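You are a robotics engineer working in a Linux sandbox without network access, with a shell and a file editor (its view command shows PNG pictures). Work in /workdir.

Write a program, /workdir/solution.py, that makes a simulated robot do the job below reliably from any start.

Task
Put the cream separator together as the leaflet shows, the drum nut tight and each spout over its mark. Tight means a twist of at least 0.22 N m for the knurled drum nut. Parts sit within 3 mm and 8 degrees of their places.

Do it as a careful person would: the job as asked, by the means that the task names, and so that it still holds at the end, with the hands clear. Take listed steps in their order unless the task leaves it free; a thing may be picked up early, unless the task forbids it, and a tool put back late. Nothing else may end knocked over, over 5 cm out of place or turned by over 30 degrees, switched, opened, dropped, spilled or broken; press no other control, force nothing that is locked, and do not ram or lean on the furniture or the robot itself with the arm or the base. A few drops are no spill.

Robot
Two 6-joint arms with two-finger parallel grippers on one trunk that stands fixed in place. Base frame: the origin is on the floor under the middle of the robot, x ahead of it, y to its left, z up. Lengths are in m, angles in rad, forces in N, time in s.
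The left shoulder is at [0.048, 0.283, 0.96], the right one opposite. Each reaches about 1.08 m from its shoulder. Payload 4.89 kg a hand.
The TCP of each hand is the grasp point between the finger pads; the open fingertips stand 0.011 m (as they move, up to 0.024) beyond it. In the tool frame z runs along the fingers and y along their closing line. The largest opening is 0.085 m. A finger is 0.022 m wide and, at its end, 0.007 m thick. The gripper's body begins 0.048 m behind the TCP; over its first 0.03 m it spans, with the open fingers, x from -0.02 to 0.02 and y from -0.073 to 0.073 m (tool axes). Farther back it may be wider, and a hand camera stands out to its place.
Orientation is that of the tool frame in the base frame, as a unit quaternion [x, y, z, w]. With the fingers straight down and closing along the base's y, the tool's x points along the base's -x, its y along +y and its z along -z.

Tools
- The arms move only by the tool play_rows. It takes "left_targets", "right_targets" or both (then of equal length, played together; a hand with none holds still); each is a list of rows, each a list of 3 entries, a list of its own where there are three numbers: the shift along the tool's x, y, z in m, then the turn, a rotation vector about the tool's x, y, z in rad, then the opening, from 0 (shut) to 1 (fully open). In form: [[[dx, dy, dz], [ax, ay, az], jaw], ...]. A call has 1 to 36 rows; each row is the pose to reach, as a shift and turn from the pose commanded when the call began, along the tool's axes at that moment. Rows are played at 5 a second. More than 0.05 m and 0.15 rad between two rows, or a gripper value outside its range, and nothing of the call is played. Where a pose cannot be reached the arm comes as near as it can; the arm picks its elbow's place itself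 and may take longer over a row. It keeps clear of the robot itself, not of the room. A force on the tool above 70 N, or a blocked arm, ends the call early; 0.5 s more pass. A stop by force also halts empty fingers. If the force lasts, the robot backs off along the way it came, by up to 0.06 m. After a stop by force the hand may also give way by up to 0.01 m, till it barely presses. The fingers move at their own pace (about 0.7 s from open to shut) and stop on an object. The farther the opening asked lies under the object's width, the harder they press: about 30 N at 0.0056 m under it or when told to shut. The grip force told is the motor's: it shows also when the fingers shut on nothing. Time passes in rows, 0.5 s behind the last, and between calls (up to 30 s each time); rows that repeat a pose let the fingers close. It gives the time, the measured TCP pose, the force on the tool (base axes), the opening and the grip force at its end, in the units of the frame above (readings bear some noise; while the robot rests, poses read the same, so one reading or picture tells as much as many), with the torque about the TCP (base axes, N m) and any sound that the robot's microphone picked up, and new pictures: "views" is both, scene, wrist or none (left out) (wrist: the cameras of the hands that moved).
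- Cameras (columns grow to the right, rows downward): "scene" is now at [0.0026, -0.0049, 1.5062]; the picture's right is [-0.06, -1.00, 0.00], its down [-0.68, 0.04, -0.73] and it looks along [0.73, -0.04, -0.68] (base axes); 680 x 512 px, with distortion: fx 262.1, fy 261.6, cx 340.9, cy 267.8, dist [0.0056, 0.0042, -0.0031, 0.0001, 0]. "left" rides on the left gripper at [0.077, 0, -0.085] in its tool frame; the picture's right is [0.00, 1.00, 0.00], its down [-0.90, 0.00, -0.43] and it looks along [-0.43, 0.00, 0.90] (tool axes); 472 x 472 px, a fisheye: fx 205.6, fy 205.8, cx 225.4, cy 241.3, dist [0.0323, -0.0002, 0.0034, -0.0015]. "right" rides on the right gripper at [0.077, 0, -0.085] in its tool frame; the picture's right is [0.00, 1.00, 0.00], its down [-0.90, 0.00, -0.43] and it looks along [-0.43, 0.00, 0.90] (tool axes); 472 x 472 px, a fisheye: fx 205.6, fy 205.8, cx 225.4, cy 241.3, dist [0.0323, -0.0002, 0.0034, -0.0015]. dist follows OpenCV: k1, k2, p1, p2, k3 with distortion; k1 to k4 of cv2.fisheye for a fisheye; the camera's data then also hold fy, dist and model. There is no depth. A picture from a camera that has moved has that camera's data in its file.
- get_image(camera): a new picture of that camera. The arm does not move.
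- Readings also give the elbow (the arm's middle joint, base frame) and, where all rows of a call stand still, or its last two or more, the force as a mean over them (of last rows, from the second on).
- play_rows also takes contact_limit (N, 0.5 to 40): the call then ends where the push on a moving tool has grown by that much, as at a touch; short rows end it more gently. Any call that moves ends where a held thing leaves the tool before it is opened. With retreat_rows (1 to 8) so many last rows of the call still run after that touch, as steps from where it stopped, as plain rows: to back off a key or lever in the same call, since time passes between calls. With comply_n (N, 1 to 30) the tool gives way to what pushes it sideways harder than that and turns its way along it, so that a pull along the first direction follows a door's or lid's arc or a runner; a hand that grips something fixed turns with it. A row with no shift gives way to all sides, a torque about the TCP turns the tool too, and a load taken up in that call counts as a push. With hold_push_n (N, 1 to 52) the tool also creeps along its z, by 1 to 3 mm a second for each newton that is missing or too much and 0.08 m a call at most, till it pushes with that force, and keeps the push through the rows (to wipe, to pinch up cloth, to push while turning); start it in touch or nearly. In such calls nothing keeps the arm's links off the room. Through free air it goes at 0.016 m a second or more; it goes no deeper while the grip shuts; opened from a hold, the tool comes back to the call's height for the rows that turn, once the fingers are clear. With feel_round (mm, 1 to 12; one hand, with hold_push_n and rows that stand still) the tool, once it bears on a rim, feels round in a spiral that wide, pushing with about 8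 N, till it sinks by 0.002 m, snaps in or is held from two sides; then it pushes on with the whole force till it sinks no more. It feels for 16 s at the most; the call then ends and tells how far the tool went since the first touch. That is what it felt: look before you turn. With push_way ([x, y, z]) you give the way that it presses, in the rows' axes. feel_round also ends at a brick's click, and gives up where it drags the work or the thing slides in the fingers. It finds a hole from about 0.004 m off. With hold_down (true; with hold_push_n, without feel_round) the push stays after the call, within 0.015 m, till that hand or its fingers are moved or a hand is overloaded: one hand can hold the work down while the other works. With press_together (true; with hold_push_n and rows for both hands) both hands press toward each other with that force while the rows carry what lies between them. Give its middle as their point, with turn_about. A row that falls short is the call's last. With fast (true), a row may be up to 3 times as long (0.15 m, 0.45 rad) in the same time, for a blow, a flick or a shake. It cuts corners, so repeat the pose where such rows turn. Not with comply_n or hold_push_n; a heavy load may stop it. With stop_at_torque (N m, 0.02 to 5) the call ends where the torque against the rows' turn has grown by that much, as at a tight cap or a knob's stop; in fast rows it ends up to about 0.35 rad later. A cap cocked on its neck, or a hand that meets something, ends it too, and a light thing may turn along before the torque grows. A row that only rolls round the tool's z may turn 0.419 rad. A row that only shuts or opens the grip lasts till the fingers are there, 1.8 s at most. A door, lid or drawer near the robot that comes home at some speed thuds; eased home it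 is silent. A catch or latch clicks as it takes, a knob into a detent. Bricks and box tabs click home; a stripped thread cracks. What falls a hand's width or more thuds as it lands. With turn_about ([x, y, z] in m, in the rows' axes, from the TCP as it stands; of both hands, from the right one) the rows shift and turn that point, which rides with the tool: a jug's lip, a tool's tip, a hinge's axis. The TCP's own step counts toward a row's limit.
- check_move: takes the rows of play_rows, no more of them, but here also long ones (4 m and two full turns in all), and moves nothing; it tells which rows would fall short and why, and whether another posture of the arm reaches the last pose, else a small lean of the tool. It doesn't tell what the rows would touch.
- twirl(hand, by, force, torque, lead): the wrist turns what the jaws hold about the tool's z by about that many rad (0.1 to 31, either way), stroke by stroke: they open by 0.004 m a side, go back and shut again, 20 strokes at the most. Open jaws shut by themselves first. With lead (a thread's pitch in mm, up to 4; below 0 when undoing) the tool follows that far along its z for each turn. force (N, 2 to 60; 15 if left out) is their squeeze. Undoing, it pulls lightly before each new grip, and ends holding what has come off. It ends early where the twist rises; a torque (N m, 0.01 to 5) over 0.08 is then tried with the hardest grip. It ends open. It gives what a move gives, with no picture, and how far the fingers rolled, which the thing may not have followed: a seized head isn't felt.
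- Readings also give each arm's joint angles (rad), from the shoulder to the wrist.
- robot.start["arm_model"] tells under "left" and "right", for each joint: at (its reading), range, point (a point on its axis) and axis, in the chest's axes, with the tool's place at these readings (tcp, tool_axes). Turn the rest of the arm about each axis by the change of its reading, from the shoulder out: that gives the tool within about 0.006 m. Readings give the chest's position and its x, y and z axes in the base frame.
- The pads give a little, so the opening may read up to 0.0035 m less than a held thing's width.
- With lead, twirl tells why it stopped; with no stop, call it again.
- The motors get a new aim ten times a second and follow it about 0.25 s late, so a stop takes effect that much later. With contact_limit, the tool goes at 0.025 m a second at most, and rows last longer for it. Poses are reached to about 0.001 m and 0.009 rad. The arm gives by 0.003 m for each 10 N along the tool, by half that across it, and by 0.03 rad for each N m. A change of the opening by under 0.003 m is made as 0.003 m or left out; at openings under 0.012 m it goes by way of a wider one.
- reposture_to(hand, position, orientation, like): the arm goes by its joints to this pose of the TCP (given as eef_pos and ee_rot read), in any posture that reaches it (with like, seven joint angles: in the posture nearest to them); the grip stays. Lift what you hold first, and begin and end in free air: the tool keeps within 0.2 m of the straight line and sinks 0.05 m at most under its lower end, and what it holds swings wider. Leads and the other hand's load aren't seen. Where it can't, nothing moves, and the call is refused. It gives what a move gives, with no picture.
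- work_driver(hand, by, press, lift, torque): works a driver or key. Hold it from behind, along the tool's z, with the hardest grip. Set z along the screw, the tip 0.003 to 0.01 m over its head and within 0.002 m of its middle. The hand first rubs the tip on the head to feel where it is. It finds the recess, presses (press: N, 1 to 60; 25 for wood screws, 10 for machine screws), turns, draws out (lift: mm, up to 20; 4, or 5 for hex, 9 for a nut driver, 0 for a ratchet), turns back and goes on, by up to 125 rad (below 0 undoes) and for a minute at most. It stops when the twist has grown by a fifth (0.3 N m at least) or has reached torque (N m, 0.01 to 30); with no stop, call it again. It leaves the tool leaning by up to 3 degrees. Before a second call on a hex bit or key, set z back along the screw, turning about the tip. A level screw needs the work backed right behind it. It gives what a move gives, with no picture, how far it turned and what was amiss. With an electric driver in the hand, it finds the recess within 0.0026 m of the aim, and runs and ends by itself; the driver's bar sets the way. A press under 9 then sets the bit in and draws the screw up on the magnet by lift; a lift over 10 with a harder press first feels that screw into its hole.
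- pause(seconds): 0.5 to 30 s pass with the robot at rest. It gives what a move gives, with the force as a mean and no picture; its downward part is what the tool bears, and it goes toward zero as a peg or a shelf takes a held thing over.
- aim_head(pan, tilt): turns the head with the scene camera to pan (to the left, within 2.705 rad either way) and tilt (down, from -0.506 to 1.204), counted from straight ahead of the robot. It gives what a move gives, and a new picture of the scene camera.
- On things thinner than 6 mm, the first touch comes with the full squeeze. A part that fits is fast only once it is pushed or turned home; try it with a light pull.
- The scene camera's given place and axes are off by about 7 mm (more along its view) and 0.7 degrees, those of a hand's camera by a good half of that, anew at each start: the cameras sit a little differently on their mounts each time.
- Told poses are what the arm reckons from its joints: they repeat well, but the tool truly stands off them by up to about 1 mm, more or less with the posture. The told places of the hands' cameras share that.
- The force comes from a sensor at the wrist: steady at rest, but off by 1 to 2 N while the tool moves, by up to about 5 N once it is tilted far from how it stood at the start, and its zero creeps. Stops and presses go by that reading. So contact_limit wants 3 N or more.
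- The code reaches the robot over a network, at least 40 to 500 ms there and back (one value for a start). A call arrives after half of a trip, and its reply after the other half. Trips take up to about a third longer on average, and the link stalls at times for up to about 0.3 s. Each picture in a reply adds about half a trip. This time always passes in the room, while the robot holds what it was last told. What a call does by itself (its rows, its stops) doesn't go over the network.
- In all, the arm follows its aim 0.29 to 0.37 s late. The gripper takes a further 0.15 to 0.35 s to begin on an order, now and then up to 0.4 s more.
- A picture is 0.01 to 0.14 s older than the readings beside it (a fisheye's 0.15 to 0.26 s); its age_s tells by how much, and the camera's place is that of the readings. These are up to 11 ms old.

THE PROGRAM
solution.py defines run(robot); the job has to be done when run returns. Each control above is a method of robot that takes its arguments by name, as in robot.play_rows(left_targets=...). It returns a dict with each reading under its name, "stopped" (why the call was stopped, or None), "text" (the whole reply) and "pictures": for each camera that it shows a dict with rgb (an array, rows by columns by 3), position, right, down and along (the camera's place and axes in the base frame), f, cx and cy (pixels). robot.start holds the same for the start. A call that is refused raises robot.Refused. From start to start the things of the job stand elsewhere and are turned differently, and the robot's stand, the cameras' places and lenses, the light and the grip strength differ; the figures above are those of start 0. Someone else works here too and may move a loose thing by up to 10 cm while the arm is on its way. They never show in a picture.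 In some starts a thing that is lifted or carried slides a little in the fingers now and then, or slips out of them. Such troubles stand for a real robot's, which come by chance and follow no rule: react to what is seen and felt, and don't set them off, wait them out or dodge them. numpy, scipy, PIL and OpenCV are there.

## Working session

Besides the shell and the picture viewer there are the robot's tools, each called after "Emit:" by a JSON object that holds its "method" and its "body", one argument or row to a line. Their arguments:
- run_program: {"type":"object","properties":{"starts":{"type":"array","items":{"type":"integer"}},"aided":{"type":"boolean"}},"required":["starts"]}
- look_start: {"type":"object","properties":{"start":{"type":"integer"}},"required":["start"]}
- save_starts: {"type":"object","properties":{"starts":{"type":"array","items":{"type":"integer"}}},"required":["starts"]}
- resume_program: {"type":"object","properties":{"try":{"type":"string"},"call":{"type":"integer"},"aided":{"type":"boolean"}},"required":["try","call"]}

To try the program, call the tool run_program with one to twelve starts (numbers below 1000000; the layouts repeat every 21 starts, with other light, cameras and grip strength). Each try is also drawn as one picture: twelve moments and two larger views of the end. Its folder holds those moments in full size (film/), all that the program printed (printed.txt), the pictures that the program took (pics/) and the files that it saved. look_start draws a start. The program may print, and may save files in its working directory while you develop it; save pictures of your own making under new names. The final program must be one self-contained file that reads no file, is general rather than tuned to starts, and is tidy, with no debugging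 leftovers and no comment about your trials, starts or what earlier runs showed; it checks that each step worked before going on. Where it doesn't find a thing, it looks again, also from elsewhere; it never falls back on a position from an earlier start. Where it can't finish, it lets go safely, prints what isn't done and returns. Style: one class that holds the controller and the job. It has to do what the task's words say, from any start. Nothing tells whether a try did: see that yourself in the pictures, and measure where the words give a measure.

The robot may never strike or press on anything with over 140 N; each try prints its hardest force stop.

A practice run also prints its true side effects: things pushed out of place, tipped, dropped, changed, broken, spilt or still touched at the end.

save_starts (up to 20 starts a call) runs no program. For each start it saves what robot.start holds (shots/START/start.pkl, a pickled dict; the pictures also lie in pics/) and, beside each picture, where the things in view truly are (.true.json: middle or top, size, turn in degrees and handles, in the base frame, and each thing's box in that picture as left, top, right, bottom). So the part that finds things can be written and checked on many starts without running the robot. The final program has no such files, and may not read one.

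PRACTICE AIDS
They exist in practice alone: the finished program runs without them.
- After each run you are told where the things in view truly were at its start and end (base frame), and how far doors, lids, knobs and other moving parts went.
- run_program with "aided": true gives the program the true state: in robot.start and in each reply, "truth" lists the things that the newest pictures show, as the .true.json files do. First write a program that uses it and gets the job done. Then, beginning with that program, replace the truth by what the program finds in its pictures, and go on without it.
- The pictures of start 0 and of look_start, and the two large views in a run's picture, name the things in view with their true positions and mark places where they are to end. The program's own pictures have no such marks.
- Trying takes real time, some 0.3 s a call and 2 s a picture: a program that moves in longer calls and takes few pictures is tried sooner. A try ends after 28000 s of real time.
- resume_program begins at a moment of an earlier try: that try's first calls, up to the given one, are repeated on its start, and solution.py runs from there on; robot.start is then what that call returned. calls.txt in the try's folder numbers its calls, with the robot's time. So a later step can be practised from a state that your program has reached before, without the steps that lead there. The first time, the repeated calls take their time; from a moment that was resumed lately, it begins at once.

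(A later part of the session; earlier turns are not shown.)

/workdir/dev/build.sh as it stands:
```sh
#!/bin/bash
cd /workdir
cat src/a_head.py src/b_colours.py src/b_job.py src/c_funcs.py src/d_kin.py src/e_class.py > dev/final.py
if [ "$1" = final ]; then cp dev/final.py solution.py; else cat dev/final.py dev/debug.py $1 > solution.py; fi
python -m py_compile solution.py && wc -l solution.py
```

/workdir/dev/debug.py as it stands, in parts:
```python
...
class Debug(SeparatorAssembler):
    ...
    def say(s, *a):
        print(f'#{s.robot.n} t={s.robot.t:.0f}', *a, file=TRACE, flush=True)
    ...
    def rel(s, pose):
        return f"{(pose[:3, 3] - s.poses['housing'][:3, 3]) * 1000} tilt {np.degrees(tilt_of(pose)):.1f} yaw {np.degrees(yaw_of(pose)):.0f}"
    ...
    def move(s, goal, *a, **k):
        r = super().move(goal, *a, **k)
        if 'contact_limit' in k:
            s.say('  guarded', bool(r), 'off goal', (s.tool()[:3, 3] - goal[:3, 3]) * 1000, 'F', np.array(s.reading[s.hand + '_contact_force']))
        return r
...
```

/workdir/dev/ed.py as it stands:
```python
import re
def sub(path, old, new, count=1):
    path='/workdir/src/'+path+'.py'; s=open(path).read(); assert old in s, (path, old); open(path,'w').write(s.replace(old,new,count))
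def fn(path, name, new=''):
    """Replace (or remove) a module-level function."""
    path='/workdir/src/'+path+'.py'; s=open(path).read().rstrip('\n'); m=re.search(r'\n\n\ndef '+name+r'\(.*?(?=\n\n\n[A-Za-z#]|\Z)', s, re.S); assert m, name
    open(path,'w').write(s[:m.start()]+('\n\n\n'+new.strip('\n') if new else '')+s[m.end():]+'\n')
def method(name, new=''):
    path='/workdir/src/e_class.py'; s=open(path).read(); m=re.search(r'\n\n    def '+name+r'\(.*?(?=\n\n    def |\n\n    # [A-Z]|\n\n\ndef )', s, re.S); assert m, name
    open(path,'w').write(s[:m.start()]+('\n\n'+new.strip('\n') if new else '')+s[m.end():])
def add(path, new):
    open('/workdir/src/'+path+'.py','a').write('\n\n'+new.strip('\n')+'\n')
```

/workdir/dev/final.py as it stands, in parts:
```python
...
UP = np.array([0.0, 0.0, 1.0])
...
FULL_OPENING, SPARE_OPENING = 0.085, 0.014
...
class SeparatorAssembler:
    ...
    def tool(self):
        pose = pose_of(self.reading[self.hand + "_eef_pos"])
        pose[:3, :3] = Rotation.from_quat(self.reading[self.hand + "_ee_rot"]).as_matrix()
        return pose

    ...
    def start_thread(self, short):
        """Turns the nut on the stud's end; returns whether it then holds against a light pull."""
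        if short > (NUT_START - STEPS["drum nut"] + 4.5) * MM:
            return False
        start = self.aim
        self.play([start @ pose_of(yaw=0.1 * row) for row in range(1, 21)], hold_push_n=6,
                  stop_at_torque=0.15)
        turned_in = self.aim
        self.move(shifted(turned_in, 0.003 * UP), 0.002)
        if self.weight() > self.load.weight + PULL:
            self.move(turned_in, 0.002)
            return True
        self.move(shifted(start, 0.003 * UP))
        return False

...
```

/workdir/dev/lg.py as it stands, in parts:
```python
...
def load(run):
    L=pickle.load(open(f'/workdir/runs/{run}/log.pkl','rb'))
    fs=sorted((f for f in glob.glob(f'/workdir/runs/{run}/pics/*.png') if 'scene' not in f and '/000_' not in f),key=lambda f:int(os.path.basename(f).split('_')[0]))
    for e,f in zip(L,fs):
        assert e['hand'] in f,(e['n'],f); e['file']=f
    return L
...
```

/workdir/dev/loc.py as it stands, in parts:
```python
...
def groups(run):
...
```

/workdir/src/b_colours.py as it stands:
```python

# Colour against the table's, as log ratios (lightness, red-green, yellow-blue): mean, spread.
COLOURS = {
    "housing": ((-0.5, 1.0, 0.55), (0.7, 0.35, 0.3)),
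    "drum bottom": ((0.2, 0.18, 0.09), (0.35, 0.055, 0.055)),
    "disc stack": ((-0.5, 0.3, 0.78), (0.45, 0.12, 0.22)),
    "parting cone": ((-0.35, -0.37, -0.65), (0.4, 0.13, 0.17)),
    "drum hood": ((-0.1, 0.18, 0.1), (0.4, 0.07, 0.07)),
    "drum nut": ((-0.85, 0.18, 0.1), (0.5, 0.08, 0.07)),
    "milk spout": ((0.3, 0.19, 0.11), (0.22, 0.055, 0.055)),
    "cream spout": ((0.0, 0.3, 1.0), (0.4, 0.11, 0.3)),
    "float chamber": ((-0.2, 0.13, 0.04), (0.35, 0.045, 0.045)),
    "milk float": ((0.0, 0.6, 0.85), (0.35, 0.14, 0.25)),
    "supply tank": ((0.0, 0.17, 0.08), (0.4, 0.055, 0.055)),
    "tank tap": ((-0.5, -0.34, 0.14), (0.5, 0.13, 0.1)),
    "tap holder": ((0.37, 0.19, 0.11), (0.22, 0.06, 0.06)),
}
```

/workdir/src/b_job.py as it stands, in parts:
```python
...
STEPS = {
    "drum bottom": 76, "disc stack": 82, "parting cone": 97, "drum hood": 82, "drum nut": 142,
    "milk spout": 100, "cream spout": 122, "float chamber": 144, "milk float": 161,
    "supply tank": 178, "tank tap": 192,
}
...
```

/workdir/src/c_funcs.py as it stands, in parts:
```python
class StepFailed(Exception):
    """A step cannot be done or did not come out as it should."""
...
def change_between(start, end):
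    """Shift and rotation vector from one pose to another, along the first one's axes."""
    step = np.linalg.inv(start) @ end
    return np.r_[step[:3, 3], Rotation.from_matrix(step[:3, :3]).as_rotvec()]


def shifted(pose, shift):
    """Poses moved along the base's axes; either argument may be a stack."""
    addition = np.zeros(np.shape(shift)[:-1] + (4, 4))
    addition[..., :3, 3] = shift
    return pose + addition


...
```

```bash
cd /workdir; cp -r src dev/src_v3; for s in 0 4 6 9 13 3; do echo == $s; grep -E "SLID|FAILED|locate|weight|TIGHT|SET DOWN|table|left the tool|rose" runs/013_start$s/trace.txt | grep -v "the push on" | grep -v "^   #.*twirl" | cut -c1-190; done; grep -B12 "FAILED the parting cone" runs/013_start0/trace.txt | cut -c1-170
```

```text
== 0
#3 t=12 table [ 586. -618.] [1242.  642.] leaflet [1055. -340.] [1055.  110.]
#95 t=186 FAILED the parting cone is not between the fingers
#109 t=214   locate parting cone 0.64 [-144.7  292.9   -0.1] tilt 0.3 yaw -0 true [-143.2  293.2    0. ] tilt 0 yaw -67.0 24.0s
#171 t=333   weight 1.3 [ -0.6   0.6 185.7] tilt 179.6 yaw 155
#176 t=343   weight -2.1 [ -0.9   0.4 177.6] tilt 179.5 yaw 40
#180 t=512   twirl {'by': 20, 'torque': 0.33, 'lead': 1.7} the twist at the wrist rose to the torque asked for [ -0.5   0.2 170.3] tilt 179.7 yaw 173 T [ 70. 100.   0.]
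   #197 play_rows  ['stopped in row 4 (right hand): the held thing left the tool; the commanded pose is now the measured one']
#198 t=544 FAILED the milk spout slipped out of the fingers
#212 t=568   locate milk spout 0.56 [-125.7 -189.6    0.3] tilt 0.3 yaw -87 true [-126.1 -189.9    0. ] tilt 0 yaw -87.0 24.3s
#251 t=665   load cream spout 0.89 0.43 0.72 SLID [ -0.1  -0.1  -2.2  -3.5 -18.6  -0.8] at [ -2.1   0.4 165.5] tilt 1.1 yaw -131 true [ -2.1   0.8 162. ] tilt 2 yaw -130.0
#255 t=668   load cream spout 0.89 0.72 0.86 SLID [  0.4   0.4  -1.1   4.1 -25.7  -5. ] at [ -0.6  -0.6 161.6] tilt 1.1 yaw -131 true [ -1.1  -0.2 161. ] tilt 1 yaw -130.0
== 4
#3 t=11 table [ 570. -710.] [1242.  534.] leaflet [1035. -420.] [1035.   30.]
#149 t=282   weight 0.1 [-79.4 299.9  41.4] tilt 179.5 yaw 180
#153 t=289 SET DOWN drum nut [-80.3 299.6   0. ] tilt 0.0 yaw 0
#172 t=322   weight -0.0 [ -0.1   0.2 185.8] tilt 179.5 yaw -180
#177 t=332   weight -1.0 [ -0.1  -0.1 178.1] tilt 179.6 yaw 66
#181 t=501   twirl {'by': 20, 'torque': 0.33, 'lead': 1.7} the twist at the wrist rose to the torque asked for [ -0.2   0.  170.8] tilt 179.2 yaw -162 T [ 20. -50.   0.]
#227 t=593 SET DOWN cream spout [-110.3  299.6    0. ] tilt 0.0 yaw 15
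== 6
#3 t=11 table [ 590. -690.] [1242.  566.] leaflet [1050. -385.] [1050.   65.]
#66 t=143   locate tank tap 0.40 [-156.7 -338.4    4.5] tilt 84.1 yaw 134 true [-189.3 -306.   -10. ] tilt 85 yaw -245.0 23.2s
#170 t=352   weight -1.1 [ 58.7 159.7  41.8] tilt 147.7 yaw -179
#174 t=360 SET DOWN drum nut [ 69.7 160.    0. ] tilt 0.0 yaw 15
#191 t=385   weight 0.4 [ -0.2  -0.2 186. ] tilt 179.7 yaw 170
#196 t=396   weight 0.5 [ -0.9  -0.4 178. ] tilt 179.6 yaw 56
#200 t=568   twirl {'by': 20, 'torque': 0.33, 'lead': 1.7} the twist at the wrist rose to the torque asked for [ -0.1  -0.7 170.7] tilt 179.1 yaw 123 T [-50.  10.  10.]
== 9
#3 t=12 table [ 622. -626.] [1242.  622.] leaflet [1085. -375.] [1085.   75.]
   #55 play_rows  ['stopped in row 5 (left hand): the held thing left the tool; the commanded pose is now the measured one']
#56 t=126 FAILED the drum bottom slipped out of the fingers
#70 t=156   locate drum bottom 0.56 [-167.1  263.1    0.8] tilt 0.3 yaw 0 true [-167.   263.5    0. ] tilt 0 yaw 69.0 24.7s
#205 t=434   weight 0.4 [ -0.8   0.8 186.4] tilt 179.7 yaw 160
#210 t=446   weight 0.2 [ -0.3   0.5 177.8] tilt 179.6 yaw 45
#214 t=621   twirl {'by': 20, 'torque': 0.33, 'lead': 1.7} the twist at the wrist rose to the torque asked for [ -0.3   1.1 171.1] tilt 178.7 yaw 171 T [-40. -50.  10.]
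#257 t=715 SET DOWN cream spout [ 80.  470.5   0. ] tilt 0.0 yaw 15
#269 t=741   load cream spout 0.88 0.41 0.84 SLID [  0.7   0.4  -4.8   1.8 -68.3  -4.1] at [ -0.   -0.6 163.7] tilt 4.0 yaw -131 true [  0.6   0.7 159. ] tilt 3 yaw -131.0
#334 t=877   load supply tank 0.89 0.74 0.86 SLID [-0.2 -0.1 -0.1 -3.4 -3.1  0. ] at [ 110.2 -343.5   24.7] tilt 0.2 yaw 0 true [ 110.  -343.5   24. ] tilt 0 yaw 22.0
== 13
#3 t=12 table [ 594. -718.] [1242.  542.] leaflet [1080. -440.] [1080.   10.]
#142 t=291   weight 0.5 [-49.4 268.7  41. ] tilt 179.9 yaw -180
#146 t=299 SET DOWN drum nut [-50.2 268.8   0. ] tilt 0.0 yaw 0
#164 t=335   weight 0.4 [  0.8  -1.  185.4] tilt 179.5 yaw 180
#169 t=346   weight 0.1 [  1.   -1.1 177.5] tilt 179.2 yaw 65
#173 t=520   twirl {'by': 20, 'torque': 0.33, 'lead': 1.7} the twist at the wrist rose to the torque asked for [ -0.1  -0.8 169.4] tilt 179.3 yaw -150 T [-40. 140.  20.]
#217 t=608 SET DOWN cream spout [-20.2 208.8   0. ] tilt 0.0 yaw -60
== 3
#3 t=12 table [ 578. -630.] [1242.  634.] leaflet [1055. -330.] [1055.  120.]
#149 t=295   weight 0.5 [  0.   -0.2 185.9] tilt 179.9 yaw 180
#154 t=306   weight -2.1 [  0.6  -0.4 178.4] tilt 179.8 yaw 66
#158 t=480   twirl {'by': 20, 'torque': 0.33, 'lead': 1.7} the twist at the wrist rose to the torque asked for [  0.9  -0.9 170.9] tilt 179.2 yaw 154 T [-160.   70.    0.]
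#201 t=572 SET DOWN cream spout [130.6 379.6   0. ] tilt 0.0 yaw -120
#76 t=147   load disc stack 0.79 0.75 0.75 kept at [-42.  310.5  24.9] tilt 0.1 yaw 0 true [-41.2 310.2  25. ] tilt 0 yaw -182.0
#78 t=153   load disc stack 0.79 0.72 0.72 kept at [ -0.5   0.3 164.8] tilt 0.1 yaw -20 true [ -0.2   0.2 165. ] tilt 0 yaw -203.0
#80 t=155   load disc stack 0.79 0.75 0.75 kept at [ -0.6   0.3 159.8] tilt 0.1 yaw -20 true [ -0.2   0.2 160. ] tilt 0 yaw -203.0
#83 t=166   guarded True off goal [0.2 0.  4.9] F [0.7 0.  0. ]
#84 t=168   jaw 42 -> 42.4 grip 0.0 F [1.1 0.2 0. ]
#86 t=170 SEATED disc stack true [-0.2  0.2 82. ] tilt 0 yaw -203.0
#86 t=170   check disc stack edge 0.75 share 0.87 fit 0.76 [ 0.9  0.1 -2.3  2.8  6.6 -7.7] true [-0.2  0.2 82. ] tilt 0 yaw -203.0
#86 t=170 PLAN parting cone left value 0.99 detour 0 w 33 lean 0 world 0   [-147.5  379.6    0. ] tilt 0.0 yaw 0 0.5s
#89 t=177   sight parting cone ev 0.53 edge 0.68 [-148.3  378.6    0. ] tilt 0.0 yaw 0 true [-147.2  379.2    0. ] tilt 0 yaw -64.0
#93 t=181   sight parting cone ev 0.48 edge 0.64 [-148.2  378.7    0. ] tilt 0.0 yaw 0 true [-147.2  379.2    0. ] tilt 0 yaw -64.0
#94 t=184   guarded False off goal [-0.8 -0.1  0.5] F [ 0.8 -0.5  0.3]
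#95 t=186   jaw 0 -> 0.0 grip 25.2 F [ 1.1 -0.3  0.4]
#95 t=186 FAILED the parting cone is not between the fingers
```

```bash
cd /workdir; python - <<'E'
exec(open('dev/ed.py').read())
sub('e_class','''        self.move(shifted(turned_in, 0.003 * UP), 0.002)
''','''        self.move(shifted(turned_in, 0.007 * UP), 0.003)
''')
sub('e_class','''        self.move(shifted(start, 0.003 * UP))
''','''        self.move(shifted(start, 0.007 * UP))
''')
E
cat > dev/drops.py <<'E'


DROP_P, DROP_LOW, DROP_PARTS = 0.6, 0.35, list(STEPS)
plain_play = Debug.play


def dropping_play(s, tools, **k):
    if not hasattr(s, 'dice'):
        s.dice = np.random.default_rng(int(abs(s.robot.start['pictures']['scene']['rgb'].astype(int).sum())) + SEED); s.dropped = []
    names = [f.name for f in traceback.extract_stack()[-4:-1]]
    if s.load and names[-1] == 'travel' and names[-2] == 'seat' and s.load.name in DROP_PARTS and s.load.name not in s.dropped:
        s.dropped.append(s.load.name)
        if s.dice.random() < DROP_P:
            tools = list(tools); n = max(1, int(len(tools) * s.dice.uniform(DROP_LOW, 1.0))); load, s.load = s.load, None
            first = max(0, n - 4)
            if first: plain_play(s, tools[:first])
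            part = (tools + [tools[-1]] * 4)[first:n + 3]
            rows = [[c[:3].tolist(), c[3:].tolist(), 0 if first + i < n - 2 else min(1, (load.grip.width + 0.012) / FULL_OPENING)] for i, c in enumerate(change_between(s.aim, t) for t in part)]
            s.reading = s.robot.play_rows(**{s.hand + '_targets': rows}); s.aim = s.tool() if s.reading['stopped'] else part[-1]
            s.say('DROP', load.name, f'{n}/{len(tools)}', s.rel(tools[n - 1] @ load.pose))
            s.reading = s.robot.pause(seconds=0.5)
            raise StepFailed(f'the {load.name} was dropped')
    return plain_play(s, tools, **k)


Debug.play = dropping_play
SEED = 0
E
cat > dev/sum.py <<'E'
import sys,re,glob
for d in sorted(glob.glob(f'/workdir/runs/{sys.argv[1]}_start*'),key=lambda s:int(s.split('start')[-1])):
    if len(sys.argv)>2 and d.split('start')[-1] not in sys.argv[2:]: continue
    out=[]; cur=None; seated=0
    def num(s): return ','.join(str(round(float(x))) for x in s.split())
    for l in open(d+'/trace.txt'):
        m=re.match(r'#(\d+) t=\d+ +(.*)',l)
        if not m:
            if 'Error' in l: out.append('  '+l.strip()[:150])
            continue
        n,t=m.groups()
        if t.startswith('DROP'):
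            m=re.match(r'DROP (\w+ \w+) (\S+) \[(.*?)\]',t); x=[float(v) for v in m[3].split()]
            cur=f'  #{n} {m[1]} r{(x[0]**2+x[1]**2)**.5:.0f} z{x[2]:.0f}:'
        elif t.startswith('FAILED') and 'was dropped' not in t:
            cur=(cur or f'  #{n}')+' !'+re.sub(r'the (drum|disc|parting|milk|cream|float|supply|tank) \w+ ?','',t[7:])[:24].strip()
        elif t.startswith('locate') and cur is not None:
            m=re.match(r'locate \w+ \w+ (\S+) \[(.*?)\] tilt (\S+) yaw \S+ (?:true \[(.*?)\] tilt (\S+))?',t)
            same=m[4] and abs(float(m[3])-float(m[5]))<4 and float(m[5])<3 and max(abs(float(a)-float(b)) for a,b in zip(m[2].split(),m[4].split()))<4
            cur+=f' <{m[1][1:]} {num(m[2])}/{float(m[3]):.0f}'+(' ok' if same else f' T{num(m[4])}/{m[5]}' if m[4] else ' T?')+'>'
        elif t.startswith('PLAN') and cur is not None:
            m=re.match(r'PLAN \w+ \w+ (\w)\w+ value (\S+) detour (\d) w (\d+) lean (\d+) world (\d+)',t); cur+=f' {m[1]}{m[3]}w{m[4]}l{m[5]}^{m[6]}'
        elif t.startswith('SET DOWN') and cur is not None: cur+=' put'
        elif t.startswith('TIGHT') and cur is not None: cur+=' tight'
        elif t.startswith('SEATED'):
            seated+=1
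            if cur: out.append(cur[:420]+' OK')
            cur=None
    if cur: out.append(cur[:520]+' LOST')
    easy=[o for o in out if re.fullmatch(r'  #\d+ [\w ]+ r\d+ z\d+: <\S+ \S+ ok>( [lr]0\S+)? OK',o)]
    print(d.split('/')[-1],'seated',seated,'easy',len(easy)); print('\n'.join(o for o in out if o not in easy))
E
dev/build.sh dev/drops.py; python dev/sum.py 013
```

```text
1824 solution.py
013_start0 seated 11 easy 0
  #95 !is not between the finge <.64 -145,293,0/0 ok> l0w33l0^0 OK
  #198 !slipped out of the finge <.56 -126,-190,0/0 ok> r0w22l0^0 OK
013_start3 seated 11 easy 0

013_start4 seated 11 easy 0

013_start6 seated 11 easy 0

013_start9 seated 11 easy 0
  #56 !slipped out of the finge <.56 -167,263,1/0 ok> l0w20l8^8 OK
013_start13 seated 11 easy 0
```

Emit:
{"method": "run_program", "body": {
  "starts": [1,5,7,8,10,11,12,14],
  "aided": true
}}

```text
start 1: the program ran to its end; ended at 2418 s after 986 calls; force stops 0; side effects: cs discs was dropped, not set down; cs hood was dropped, not set down; cs tank was dropped, not set down; cs milk was dropped, not set down; cs chamber was dropped, not set down; picture: runs/014_start1/film.png
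truly, at the start (base frame, m): drum bottom middle [0.753, 0.2, 0.779], turned 4.0 degrees; disc stack middle [0.703, 0.082, 0.764], turned -127.0 degrees; parting cone middle [0.658, 0.498, 0.758], turned 126.0 degrees; drum hood middle [0.936, 0.073, 0.77], turned 162.0 degrees; milk spout middle [0.647, -0.167, 0.754], turned -42.0 degrees; cream spout middle [1.012, 0.281, 0.754], turned -107.0 degrees; float chamber middle [0.846, -0.244, 0.76], turned -7.0 degrees; milk float middle [0.79, 0.464, 0.752], turned 11.0 degrees; supply tank middle [0.901, -0.455, 0.781], turned 66.0 degrees; tank tap middle [0.631, -0.344, 0.785], turned -63.0 degrees; knurled drum nut middle [0.623, 0.275, 0.747], turned 108.0 degrees
truly, at the end (base frame, m): milk spout middle [0.777, 0.027, 0.854], turned -140.0 degrees; cream spout middle [0.922, 0.228, 0.754], turned 14.0 degrees; float chamber middle [0.8, 0.0, 0.902], turned -159.0 degrees; supply tank middle [0.8, 0.0, 0.957], turned 104.0 degrees; tank tap middle [0.8, 0.0, 0.975], turned -110.0 degrees; tap holder middle [0.695, -0.39, 0.756], turned -90.0 degrees
Trying again: the drum bottom was dropped.
Trying again: the disc stack was dropped.
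Trying again: the parting cone was dropped.
Trying again: the drum hood was dropped.
Trying again: the drum nut was dropped.
Trying again: the milk spout was dropped.
Trying again: the float chamber was dropped.
Trying again: the float chamber is not between the fingers.
Trying again: the float chamber is not between the fingers.
Trying again: the float chamber slipped out of the fingers.
Trying again: the float chamber is not between the fingers.
Trying again: the float chamber is not between the fingers.
Trying again: the float chamber is not between the fingers.
Trying again: the supply tank was dropped.
Trying again: the tank tap was dropped.
Trying again: the tank tap does not seem to sit in its place.
seated 11 calls 986 time 2417.9 real 2542

start 5: the program ran to its end; ended at 3625 s after 1354 calls; force stops 0; side effects: cs milk on the floor; picture: runs/014_start5/film.png
truly, at the start (base frame, m): drum bottom middle [0.637, 0.184, 0.779], turned 24.0 degrees; disc stack middle [0.644, 0.463, 0.764], turned -102.0 degrees; parting cone middle [0.74, 0.562, 0.758], turned 180.0 degrees; drum hood middle [0.941, 0.142, 0.77], turned 60.0 degrees; milk spout middle [0.684, -0.182, 0.754], turned -49.0 degrees; cream spout middle [0.924, 0.468, 0.754], turned -135.0 degrees; float chamber middle [0.939, -0.044, 0.76], turned -61.0 degrees; milk float middle [0.733, 0.425, 0.752], turned -155.0 degrees; supply tank middle [0.926, -0.418, 0.781], turned 159.0 degrees; tank tap middle [0.849, -0.231, 0.785], turned 78.0 degrees; knurled drum nut middle [0.739, 0.199, 0.747], turned -101.0 degrees; tap holder middle [0.695, -0.34, 0.756], turned -90.0 degrees
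truly, at the end (base frame, m): drum bottom middle [0.8, 0.05, 0.855], turned 24.0 degrees; drum hood middle [0.8, 0.05, 0.852], turned 42.0 degrees; milk spout middle [0.317, -0.037, 0.014], turned 150.0 degrees; cream spout middle [0.924, 0.468, 0.754], turned -135.0 degrees; float chamber middle [0.939, -0.044, 0.76], turned -61.0 degrees; milk float middle [0.733, 0.425, 0.752], turned -155.0 degrees; supply tank middle [0.926, -0.418, 0.781], turned 159.0 degrees; tank tap middle [0.849, -0.231, 0.785], turned 78.0 degrees; knurled drum nut middle [0.8, 0.05, 0.889], turned -138.0 degrees; tap holder middle [0.695, -0.34, 0.756], turned -90.0 degrees
Trying again: the drum bottom was dropped.
Trying again: the disc stack was dropped.
Trying again: the milk spout was dropped.
Trying again: there is no way to take hold of the milk spout.
Trying again: the milk spout is not where it was.
Trying again: there is no way to take hold of the milk spout.
Trying again: the milk spout is not to be seen.
Trying again: there is no way to take hold of the milk spout.
Trying again: there is no way to take hold of the milk spout.
Trying again: there is no way to take hold of the milk spout.
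Trying again: there is no way to take hold of the milk spout.
Trying again: there is no way to take hold of the milk spout.
Trying again: the milk spout is not to be seen.
Trying again: the milk spout is not to be seen.
Stopped: the milk spout could not be seated.
Not in place: milk spout, cream spout, float chamber, milk float, supply tank, tank tap
seated 5 calls 1354 time 3624.9 real 3361

start 7: the program ran to its end; ended at 753 s after 304 calls; force stops 0; side effects: none; picture: runs/014_start7/film.png
truly, at the start (base frame, m): drum bottom middle [0.809, 0.175, 0.779], turned 6.0 degrees; disc stack middle [0.68, 0.162, 0.764], turned -176.0 degrees; parting cone middle [0.68, 0.43, 0.758], turned 56.0 degrees; drum hood middle [0.65, 0.032, 0.77], turned -78.0 degrees; milk spout middle [0.704, -0.223, 0.754], turned 92.0 degrees; cream spout middle [0.959, 0.172, 0.754], turned 180.0 degrees; float chamber middle [0.911, -0.157, 0.76], turned -97.0 degrees; milk float middle [0.866, 0.472, 0.752], turned -164.0 degrees; supply tank middle [0.89, -0.469, 0.781], turned -153.0 degrees; tank tap middle [0.705, -0.485, 0.785], turned 60.0 degrees; knurled drum nut middle [0.619, 0.297, 0.747], turned 136.0 degrees; tap holder middle [0.695, -0.39, 0.756], turned -90.0 degrees
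truly, at the end (base frame, m): drum bottom middle [0.8, 0.0, 0.855], turned -37.0 degrees; disc stack middle [0.857, 0.076, 0.764], turned -159.0 degrees; parting cone middle [0.68, 0.43, 0.758], turned 56.0 degrees; drum hood middle [0.65, 0.032, 0.77], turned -78.0 degrees; milk spout middle [0.704, -0.223, 0.754], turned 92.0 degrees; cream spout middle [0.959, 0.172, 0.754], turned 180.0 degrees; float chamber middle [0.911, -0.157, 0.76], turned -97.0 degrees; milk float middle [0.866, 0.472, 0.752], turned -164.0 degrees; supply tank middle [0.89, -0.469, 0.781], turned -153.0 degrees; tank tap middle [0.705, -0.485, 0.785], turned 60.0 degrees; knurled drum nut middle [0.619, 0.297, 0.747], turned 136.0 degrees; tap holder middle [0.695, -0.39, 0.756], turned -90.0 degrees
Trying again: the drum bottom was dropped.
Trying again: the disc stack was dropped.
Trying again: there is no way to take hold of the disc stack.
Trying again: there is no way to take hold of the disc stack.
Trying again: there is no way to take hold of the disc stack.
Trying again: there is no way to take hold of the disc stack.
Trying again: there is no way to take hold of the disc stack.
Trying again: there is no way to take hold of the disc stack.
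Trying again: there is no way to take hold of the disc stack.
Trying again: there is no way to take hold of the disc stack.
Trying again: there is no way to take hold of the disc stack.
Trying again: there is no way to take hold of the disc stack.
Trying again: there is no way to take hold of the disc stack.
Stopped: the disc stack could not be seated.
Not in place: disc stack, parting cone, drum hood, drum nut, milk spout, cream spout, float chamber, milk float, supply tank, tank tap
seated 1 calls 304 time 753.4 real 748

start 8: the program ran to its end; ended at 1991 s after 748 calls; force stops 0; side effects: none; picture: runs/014_start8/film.png
truly, at the start (base frame, m): drum bottom middle [0.956, 0.113, 0.779], turned -132.0 degrees; disc stack middle [0.656, 0.289, 0.764], turned 72.0 degrees; parting cone middle [0.741, 0.452, 0.758], turned 110.0 degrees; drum hood middle [0.839, 0.248, 0.77], turned -95.0 degrees; milk spout middle [0.674, -0.073, 0.754], turned 173.0 degrees; cream spout middle [1.021, 0.307, 0.754], turned 111.0 degrees; float chamber middle [0.888, -0.124, 0.76], turned -8.0 degrees; milk float middle [0.929, 0.464, 0.752], turned -45.0 degrees; supply tank middle [0.864, -0.353, 0.781], turned -55.0 degrees; tank tap middle [0.692, -0.406, 0.785], turned 177.0 degrees; knurled drum nut middle [0.703, 0.174, 0.747], turned 80.0 degrees; tap holder middle [0.695, -0.34, 0.756], turned -90.0 degrees
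truly, at the end (base frame, m): drum bottom middle [0.8, 0.05, 0.855], turned -157.0 degrees; drum hood middle [0.8, 0.05, 0.852], turned 168.0 degrees; milk spout middle [0.589, -0.036, 0.754], turned -5.0 degrees; cream spout middle [1.021, 0.307, 0.754], turned 111.0 degrees; float chamber middle [0.888, -0.124, 0.76], turned -8.0 degrees; milk float middle [0.929, 0.464, 0.752], turned -45.0 degrees; supply tank middle [0.864, -0.353, 0.781], turned -55.0 degrees; tank tap middle [0.692, -0.406, 0.785], turned 177.0 degrees; knurled drum nut middle [0.8, 0.05, 0.889], turned 64.0 degrees; tap holder middle [0.695, -0.34, 0.756], turned -90.0 degrees
Trying again: the disc stack slipped out of the fingers.
Trying again: the drum hood was dropped.
Trying again: the drum hood does not go down to its seat.
Trying again: the milk spout was dropped.
Trying again: the milk spout is not between the fingers.
Trying again: the milk spout is not between the fingers.
Trying again: the milk spout is not between the fingers.
Trying again: the milk spout is not between the fingers.
Trying again: the milk spout is not between the fingers.
Trying again: the milk spout is not between the fingers.
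Trying again: the milk spout is not between the fingers.
Trying again: the milk spout is not between the fingers.
Trying again: the milk spout is not where it was.
Trying again: the milk spout is not between the fingers.
Trying again: the milk spout is not where it was.
Stopped: the milk spout could not be seated.
Not in place: milk spout, cream spout, float chamber, milk float, supply tank, tank tap
seated 5 calls 748 time 1991.0 real 2162

start 10: the program ran to its end; ended at 1220 s after 485 calls; force stops 0; side effects: none; picture: runs/014_start10/film.png
truly, at the start (base frame, m): drum bottom middle [0.668, 0.082, 0.779], turned -38.0 degrees; disc stack middle [0.849, 0.22, 0.764], turned -36.0 degrees; parting cone middle [0.754, 0.437, 0.758], turned -154.0 degrees; drum hood middle [0.936, 0.096, 0.77], turned 150.0 degrees; milk spout middle [0.715, -0.157, 0.754], turned -179.0 degrees; cream spout middle [0.984, 0.395, 0.754], turned 84.0 degrees; float chamber middle [0.9, -0.164, 0.76], turned 177.0 degrees; milk float middle [0.728, 0.325, 0.752], turned 117.0 degrees; supply tank middle [0.982, -0.363, 0.781], turned -105.0 degrees; tank tap middle [0.785, -0.412, 0.785], turned 75.0 degrees; knurled drum nut middle [0.637, 0.366, 0.747], turned 106.0 degrees; tap holder middle [0.695, -0.34, 0.756], turned -90.0 degrees
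truly, at the end (base frame, m): milk spout middle [0.777, 0.078, 0.854], turned -140.0 degrees; cream spout middle [0.777, 0.023, 0.876], turned -41.0 degrees; float chamber middle [0.8, 0.05, 0.904], turned -173.0 degrees; milk float middle [0.801, 0.05, 0.913], turned 97.0 degrees; supply tank middle [0.8, 0.05, 0.959], turned -93.0 degrees; tank tap middle [0.8, 0.05, 0.977], turned 115.0 degrees; tap holder middle [0.695, -0.34, 0.756], turned -90.0 degrees
Trying again: the disc stack was dropped.
Trying again: the drum hood was dropped.
Trying again: the drum nut was dropped.
Trying again: the milk spout was dropped.
seated 11 calls 485 time 1219.5 real 1399

start 11: the program ran to its end; ended at 4960 s after 1790 calls; force stops 2, the hardest at 347 N; side effects: cs cream was dropped, not set down; cs milk was dropped, not set down; cs chamber was dropped, not set down; cs discs was dropped, not set down; pressed on cream low with the arm or base; picture: runs/014_start11/film.png
truly, at the start (base frame, m): drum bottom middle [0.627, 0.133, 0.779], turned 86.0 degrees; disc stack middle [0.679, 0.272, 0.764], turned -16.0 degrees; parting cone middle [0.898, 0.363, 0.758], turned 174.0 degrees; drum hood middle [0.828, 0.2, 0.77], turned 101.0 degrees; milk spout middle [0.686, -0.243, 0.754], turned 7.0 degrees; cream spout middle [1.065, 0.236, 0.754], turned 145.0 degrees; float chamber middle [0.872, -0.17, 0.76], turned 44.0 degrees; milk float middle [0.721, 0.478, 0.752], turned 33.0 degrees; supply tank middle [0.883, -0.405, 0.781], turned -92.0 degrees; tank tap middle [0.74, -0.506, 0.785], turned 44.0 degrees; knurled drum nut middle [0.818, 0.329, 0.747], turned 73.0 degrees; tap holder middle [0.695, -0.39, 0.756], turned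 -90.0 degrees
truly, at the end (base frame, m): milk spout middle [0.776, 0.026, 0.854], turned -137.0 degrees; cream spout middle [0.806, -0.035, 0.876], turned 9.0 degrees; float chamber middle [0.8, 0.0, 0.904], turned 9.0 degrees; milk float middle [0.8, 0.0, 0.913], turned -62.0 degrees; supply tank middle [1.223, -0.414, 0.781], turned -60.0 degrees; tank tap middle [0.724, -0.538, 0.75], turned -11.0 degrees; tap holder middle [0.699, -0.4, 0.756], turned -90.0 degrees
Trying again: the disc stack was dropped.
Trying again: the drum hood was dropped.
Trying again: the drum nut was dropped.
Trying again: the milk spout was dropped.
Trying again: the cream spout was dropped.
Trying again: the float chamber was dropped.
Trying again: the float chamber is not between the fingers.
Trying again: the float chamber is not between the fingers.
Trying again: the right hand was stopped on its way.
Trying again: the right hand was stopped on its way.
Trying again: the right hand was stopped on its way.
Trying again: the float chamber is not between the fingers.
Trying again: the float chamber is not between the fingers.
Trying again: the float chamber has moved.
Trying again: the milk float was dropped.
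Trying again: the milk float is not between the fingers.
Trying again: the milk float is not between the fingers.
Trying again: the supply tank is not where it was.
Trying again: there is no way to take hold of the supply tank.
Trying again: there is no way to take hold of the supply tank.
Trying again: there is no way to take hold of the supply tank.
Trying again: there is no way to take hold of the supply tank.
Trying again: there is no way to take hold of the supply tank.
Trying again: there is no way to take hold of the supply tank.
Trying again: there is no way to take hold of the supply tank.
Trying again: there is no way to take hold of the supply tank.
Trying again: there is no way to take hold of the supply tank.
Trying again: there is no way to take hold of the supply tank.
Trying again: there is no way to take hold of the supply tank.
Stopped: the supply tank could not be seated.
Not in place: supply tank, tank tap
seated 9 calls 1790 time 4960.4 real 4601

start 12: the program ran to its end; ended at 1335 s after 497 calls; force stops 0; side effects: none; picture: runs/014_start12/film.png
truly, at the start (base frame, m): drum bottom middle [0.701, 0.154, 0.779], turned 112.0 degrees; disc stack middle [0.731, 0.336, 0.764], turned 167.0 degrees; parting cone middle [0.635, 0.297, 0.758], turned -89.0 degrees; drum hood middle [0.644, 0.013, 0.77], turned -148.0 degrees; milk spout middle [0.656, -0.224, 0.754], turned -56.0 degrees; cream spout middle [0.968, 0.216, 0.754], turned 147.0 degrees; float chamber middle [0.933, -0.156, 0.76], turned 96.0 degrees; milk float middle [0.717, 0.477, 0.752], turned 173.0 degrees; supply tank middle [0.905, -0.374, 0.781], turned -20.0 degrees; tank tap middle [0.821, -0.189, 0.785], turned -123.0 degrees; knurled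 drum nut middle [0.644, 0.397, 0.747], turned 61.0 degrees; tap holder middle [0.695, -0.39, 0.756], turned -90.0 degrees
truly, at the end (base frame, m): milk spout middle [0.777, 0.028, 0.854], turned -140.0 degrees; cream spout middle [0.776, -0.028, 0.876], turned -40.0 degrees; float chamber middle [0.8, -0.001, 0.904], turned 116.0 degrees; milk float middle [0.8, 0.0, 0.913], turned -159.0 degrees; supply tank middle [0.8, -0.001, 0.959], turned -2.0 degrees; tank tap middle [0.799, -0.001, 0.977], turned -103.0 degrees; tap holder middle [0.695, -0.39, 0.756], turned -90.0 degrees
Trying again: the parting cone was dropped.
Trying again: the drum hood was dropped.
Trying again: the drum nut was dropped.
Trying again: the milk spout was dropped.
Trying again: the milk float was dropped.
seated 11 calls 497 time 1335.1 real 1500

start 14: the program ran to its end; ended at 764 s after 351 calls; force stops 0; side effects: none; picture: runs/014_start14/film.png
truly, at the start (base frame, m): drum bottom middle [0.67, 0.146, 0.779], turned -42.0 degrees; disc stack middle [0.877, 0.384, 0.764], turned -97.0 degrees; parting cone middle [0.7, 0.395, 0.758], turned -81.0 degrees; drum hood middle [0.903, 0.11, 0.77], turned -63.0 degrees; milk spout middle [0.67, -0.156, 0.754], turned -62.0 degrees; cream spout middle [1.028, 0.303, 0.754], turned 174.0 degrees; float chamber middle [0.92, -0.159, 0.76], turned 0.0 degrees; milk float middle [0.795, 0.205, 0.752], turned 90.0 degrees; supply tank middle [0.871, -0.472, 0.781], turned 62.0 degrees; tank tap middle [0.819, -0.301, 0.785], turned 46.0 degrees; knurled drum nut middle [0.882, 0.527, 0.747], turned 40.0 degrees; tap holder middle [0.695, -0.39, 0.756], turned -90.0 degrees
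truly, at the end (base frame, m): drum bottom middle [0.8, 0.0, 0.855], turned -24.0 degrees; disc stack middle [0.801, 0.0, 0.846], turned -117.0 degrees; parting cone middle [0.757, 0.281, 0.758], turned 161.0 degrees; drum hood middle [0.903, 0.11, 0.77], turned -63.0 degrees; milk spout middle [0.67, -0.156, 0.754], turned -62.0 degrees; cream spout middle [1.028, 0.303, 0.754], turned 174.0 degrees; float chamber middle [0.92, -0.159, 0.76], turned 0.0 degrees; milk float middle [0.795, 0.205, 0.752], turned 90.0 degrees; supply tank middle [0.871, -0.472, 0.781], turned 62.0 degrees; tank tap middle [0.819, -0.301, 0.785], turned 46.0 degrees; knurled drum nut middle [0.882, 0.527, 0.747], turned 40.0 degrees; tap holder middle [0.695, -0.39, 0.756], turned -90.0 degrees
Trying again: the parting cone was dropped.
Trying again: the parting cone is not between the fingers.
Trying again: the parting cone is not between the fingers.
Trying again: the parting cone is not between the fingers.
Trying again: the parting cone is not between the fingers.
Trying again: the parting cone is not between the fingers.
Trying again: the parting cone is not between the fingers.
Trying again: the parting cone is not between the fingers.
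Trying again: the parting cone is not between the fingers.
Trying again: the parting cone is not between the fingers.
Trying again: the parting cone is not between the fingers.
Trying again: the parting cone is not between the fingers.
Stopped: the parting cone could not be seated.
Not in place: parting cone, drum hood, drum nut, milk spout, cream spout, float chamber, milk float, supply tank, tank tap
seated 2 calls 351 time 764.0 real 780
```

```bash
cd /workdir; python dev/sum.py 014; grep -h "weight" runs/014_*/trace.txt | awk '{printf "%s/%s ", $4, $(NF-4)} END{print ""}'
```

```text
014_start1 seated 11 easy 2
  #54 drum bottom r20 z139: <.35 -13,33,109/17 T-9,21,90/18> <.24 221,30,34/55 T-9,21,90/18> <.17 220,44,41/56 T-9,21,90/18> l0w20l16^1 OK
  #147 disc stack r107 z193: <.44 -53,115,2/1 T-54,117,-1/6> l0w28l0^0 OK
  #196 parting cone r89 z186: <.67 -34,124,3/6 T-34,126,-1/5> l0w33l0^0 OK
  #257 drum hood r50 z180: <.12 -124,-131,25/8 T155,170,0/180> <.04 -75,-646,40/112 T155,170,0/180> <.65 155,171,60/180 T155,170,0/180> l2w3l176^4 <.38 100,200,46/116 T95,173,-34/116> put l1w42l112^4 <.45 100,153,1/0 ok> put l0w42l0^0 OK
  #409 drum nut r1 z166: <.15 -144,-137,40/127 T-37,208,0/0> <.58 -37,209,1/1 ok> l0w36l0^0 OK
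  #567 float chamber r20 z183: <.04 128,-14,128/141 T82,-312,0/180> <.54 83,-312,40/180 T82,-312,0/180> r1w4l136^44 !is not between the finge <.47 82,-311,40/180 T?> r1w4l136^44 <.48 -202,-228,41/180 T-204,-229,0/180> put r1w4l136^44 !is not between the finge <.49 -210,-233,40/180 T-211,-233,0/180> r1w4l136^44 !slipped out of the finge <.47 -55,-192,40/180 T?> r1w4l136^44 !is not between the finge <.48 -56,-194,40/18 OK
  #934 tank tap r383 z287: <.40 -181,-359,6/85 T-158,-321,-12/84> r0w26l64^21 !does not seem to sit in <.39 0,-2,191/2 ok> OK
014_start5 seated 5 easy 2
  #231 milk spout r0 z181: <.04 49,-55,141/41 T-501,-118,-740/0> <.18 260,-77,68/109 T-501,-118,-740/0> <.19 259,-32,68/105 T-501,-118,-740/0> <.08 190,-76,102/128 T-501,-118,-740/0> <.13 253,119,65/108 T-501,-118,-740/0> !there is no way to take <.17 284,-159,62/90 T-501,-118,-740/0> <.13 300,-177,0/1 T-501,-118,-740/0> <.18 296,183,64/96 T-501,-118,-740/0> <.09 173,-56,101/131 T-501,-118,-740/0> <.19 252,40,64/114 T-501,-118,-740/0> l1w22l88^26 !is not where it was <.13 291,157,-1/1 T-501,-118,-740/0> <.21 259,-1 LOST
014_start7 seated 1 easy 1
  #110 disc stack r131 z173: <.29 75,68,36/119 T57,76,-26/119> <.39 76,68,36/119 T57,76,-26/119> !there is no way to take <.39 75,68,36/120 T57,76,-26/119> !there is no way to take <.41 75,68,36/121 T57,76,-26/119> !there is no way to take <.42 75,68,36/120 T57,76,-26/119> !there is no way to take <.38 75,68,36/120 T57,76,-26/119> !there is no way to take <.39 76,68,36/120 T57,76,-26/119> !there is no way to take <.41 75,68,36/120 T57,76,-26/119> !there is no way to take <.40 75,68,36/120 T57,76,-26/119> !there is  LOST
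014_start8 seated 5 easy 0
  #80 !slipped out of the finge <.47 -120,201,-1/0 ok> l0w28l0^0 OK
  #148 drum hood r0 z181: <.18 0,-2,99/3 T2,4,85/17> <.20 0,-2,99/3 T2,4,85/17> <.05 410,656,47/118 T2,4,85/17> <.12 -129,-160,58/179 T2,4,85/17> <.16 289,679,44/117 T2,4,85/17> l0w42l0^3 !does not go down to its put l0w42l0^0 OK
  #372 milk spout r0 z181: <.14 -186,-92,60/90 T-215,-44,0/180> <.14 287,66,65/101 T-215,-44,0/180> <.57 -208,-115,29/180 T-215,-44,0/180> r1w22l136^44 !is not between the finge <.51 -209,-116,30/180 T-215,-44,0/180> r1w22l136^44 !is not between the finge <.51 -209,-115,30/180 T-215,-44,0/180> r1w22l136^44 !is not between the finge <.52 -208,-115,30/180 T-215,-44,0/180> r1w22l136^44 !is not between the finge <.51 -208,-115,29/180 T-215,-44,0/180> r1w22l136^44 !is not between the finge <.53 -208,-116,29/180 T-215,-4 LOST
014_start10 seated 11 easy 2
  #149 drum hood r0 z181: <.26 0,0,83/0 ok> <.10 -59,-647,42/115 T0,0,82/0> <.08 105,-643,42/112 T0,0,82/0> <.11 85,-646,42/113 T0,0,82/0> <.36 0,0,83/1 ok> OK
  #314 milk spout r86 z184: <.37 -76,-138,4/2 T-77,-144,0/0> <.47 -77,-144,0/0 ok> r0w22l24^24 OK
014_start11 seated 9 easy 5
  #377 float chamber r45 z182: <.12 16,-186,62/90 T?> <.46 57,-258,41/180 T?> r1w4l136^44 !is not between the finge <.44 53,-256,40/180 T53,-256,0/180> r1w4l136^44 !is not between the finge <.44 51,-257,41/180 T51,-257,0/180> r1w4l136^44 !the right hand was stopp !the right hand was stopp !the right hand was stopp <.03 104,-45,64/99 T182,-311,0/180> <.28 182,-307,43/177 T182,-311,0/180> <.07 385,-442,59/90 T182,-311, OK
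  #840 milk float r21 z214: <.36 0,-2,183/141 T-1,5,143/141> <.17 21,-88,148/103 T-1,5,143/141> <.22 0,-1,184/144 T-1,5,143/141> l1w49l104^37 !is not between the finge <.32 1,-2,184/145 T-1,4,143/141> <.13 28,-84,124/105 T-1,4,143/141> <.20 0,-1,185/145 T-1,4,143/141> l1w49l88^57 !is not between the finge <.31 -1,-2,185/148 T-2,5,143/141> <.11 0,-2,184/146 T-2,5,143/141> <.19 -1,0,184/145 T-2,5,143/141> l1w49l128^20  OK
  #1077 !is not where it was <.05 212,-334,45/49 T423,-414,0/0> <.35 423,-415,0/1 ok> <.14 217,-600,52/62 T423,-414,0/0> <.03 -14,15,215/176 T423,-414,0/0> !there is no way to take <.34 423,-414,0/0 ok> <.36 423,-414,0/1 ok> <.06 -85,743,55/67 T423,-414,0/0> <.07 69,-7,214/131 T423,-414,0/0> !there is no way to take <.34 423,-414,0/0 ok> <.35 423,-414,0/0 ok> <.02 -281,600,53/63 T423,-414,0/0> <.04 1,15,84/179 T423,-414,0/0> !there is no way to take <.33 423,-414,0/1 ok> <.36 423,-414,0/1 ok> <.07 -116,743,56/67 T4 LOST
014_start12 seated 11 easy 3
  #195 drum nut r21 z179: <.17 115,-126,47/133 T-104,291,0/0> <.20 86,694,17/88 T-104,291,0/0> <.60 -104,292,1/0 ok> l0w36l0^0 OK
  #389 milk float r116 z214: <.36 -36,125,22/140 T-42,120,0/0> <.42 -42,121,1/2 ok> l0w14l16^16 OK
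014_start14 seated 2 easy 0
  #98 parting cone r342 z182: <.61 -44,283,36/178 T-44,282,0/180> l2w74l176^3 !is not between the finge <.62 -44,283,37/178 T-43,281,0/180> l2w74l176^2 !is not between the finge <.61 -44,283,36/178 T-43,282,0/180> l2w74l176^3 !is not between the finge <.61 -43,282,37/179 T-43,281,0/180> l2w74l176^3 !is not between the finge <.61 -43,282,37/179 T?> l2w74l176^3 !is not between the finge <.61 -43,282,36/178 T-43,281,0/180> l2w74l176^3 !is not between the finge <.62 -43,282,37/178 T-43,281,0/180> l2w74l176^3 !is not be LOST
0.8/187.5] 5.8/178.1] 0.3/186.1] 6.1/180.2] 0.8/185.9] 3.9/] -0.1/185.9] 3.4/179.8] 0.5/186.8] 4.5/181.3] -0.4/185.8] 3.2/] 
```

```bash
cd /workdir; grep -l "left the tool" runs/*/trace.txt; sed -n 195,199p runs/013_start0/calls.txt | cut -c1-300; for f in runs/01[0234]*/trace.txt; do grep -h -B1 -A2 "left the tool" $f | cut -c1-150 | grep -v RECOVER | sed "s|^|$(basename $(dirname $f)) |" | grep -E "load|left the" ; done | sed 's/the held thing left.*//; s/play_rows//; s/true.*//'
```

```text
runs/010_start0/trace.txt
runs/010_start2/trace.txt
runs/012_start2/trace.txt
runs/012_start9/trace.txt
runs/013_start0/trace.txt
runs/013_start9/trace.txt
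runs/014_start1/trace.txt
runs/014_start8/trace.txt
195 538.9 s play_rows
196 539.1 s get_image
197 542.6 s play_rows
198 543.7 s pause
199 545.5 s play_rows
010_start0 #73 t=152   load disc stack 0.69 0.69 0.69 kept at [-42.  310.5  24.9] tilt 0.1 yaw 0 
010_start0    #74   ['heard: thud', 'stopped in row 6 (left hand): 
010_start0 #257 t=655   load milk float 0.63 0.62 0.62 kept at [  6.7 419.4  25.1] tilt 0.1 yaw -0 
010_start0    #258   ['heard: thud', 'stopped in row 14 (left hand): 
010_start2 #80 t=165   load disc stack 0.71 0.70 0.70 kept at [-62.5 194.6  24.9] tilt 0.2 yaw 0 
010_start2    #81   ['heard: thud', 'stopped in row 15 (left hand): 
012_start2 #210 t=595   load cream spout 0.85 0.83 0.83 kept at [129.8 320.9  24.5] tilt 0.2 yaw 135 
012_start2    #211   ['stopped in row 5 (left hand): 
012_start2 #259 t=697   load float chamber 0.78 0.75 0.75 kept at [  64.9 -143.2   24.3] tilt 0.2 yaw 0 
012_start2    #260   ['heard: thud', 'stopped in row 6 (right hand): 
012_start9 #98 t=217   load parting cone 0.66 0.63 0.63 kept at [-23.4 524.7  23.9] tilt 0.2 yaw 0 
012_start9    #99   ['heard: thud', 'stopped in row 11 (left hand): 
013_start0 #196 t=539   load milk spout 0.83 0.78 0.78 kept at [-129.  -195.6   22.7] tilt 0.5 yaw -87 
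013_start0    #197   ['stopped in row 4 (right hand): 
013_start9 #54 t=122   load drum bottom 0.78 0.73 0.73 kept at [-165.6  257.1   24.9] tilt 0.1 yaw 0 
013_start9    #55   ['stopped in row 5 (left hand): 
014_start1 #706 t=1752   load float chamber 0.71 0.65 0.65 kept at [-208.4 -233.6   65. ] tilt 179.7 yaw 139 
014_start1    #707   ['stopped in row 30 (right hand): 
014_start8 #78 t=165   load disc stack 0.81 0.76 0.76 kept at [-143.7  239.4   24.8] tilt 0.2 yaw 0 
014_start8    #79   ['stopped in row 5 (left hand): 
```

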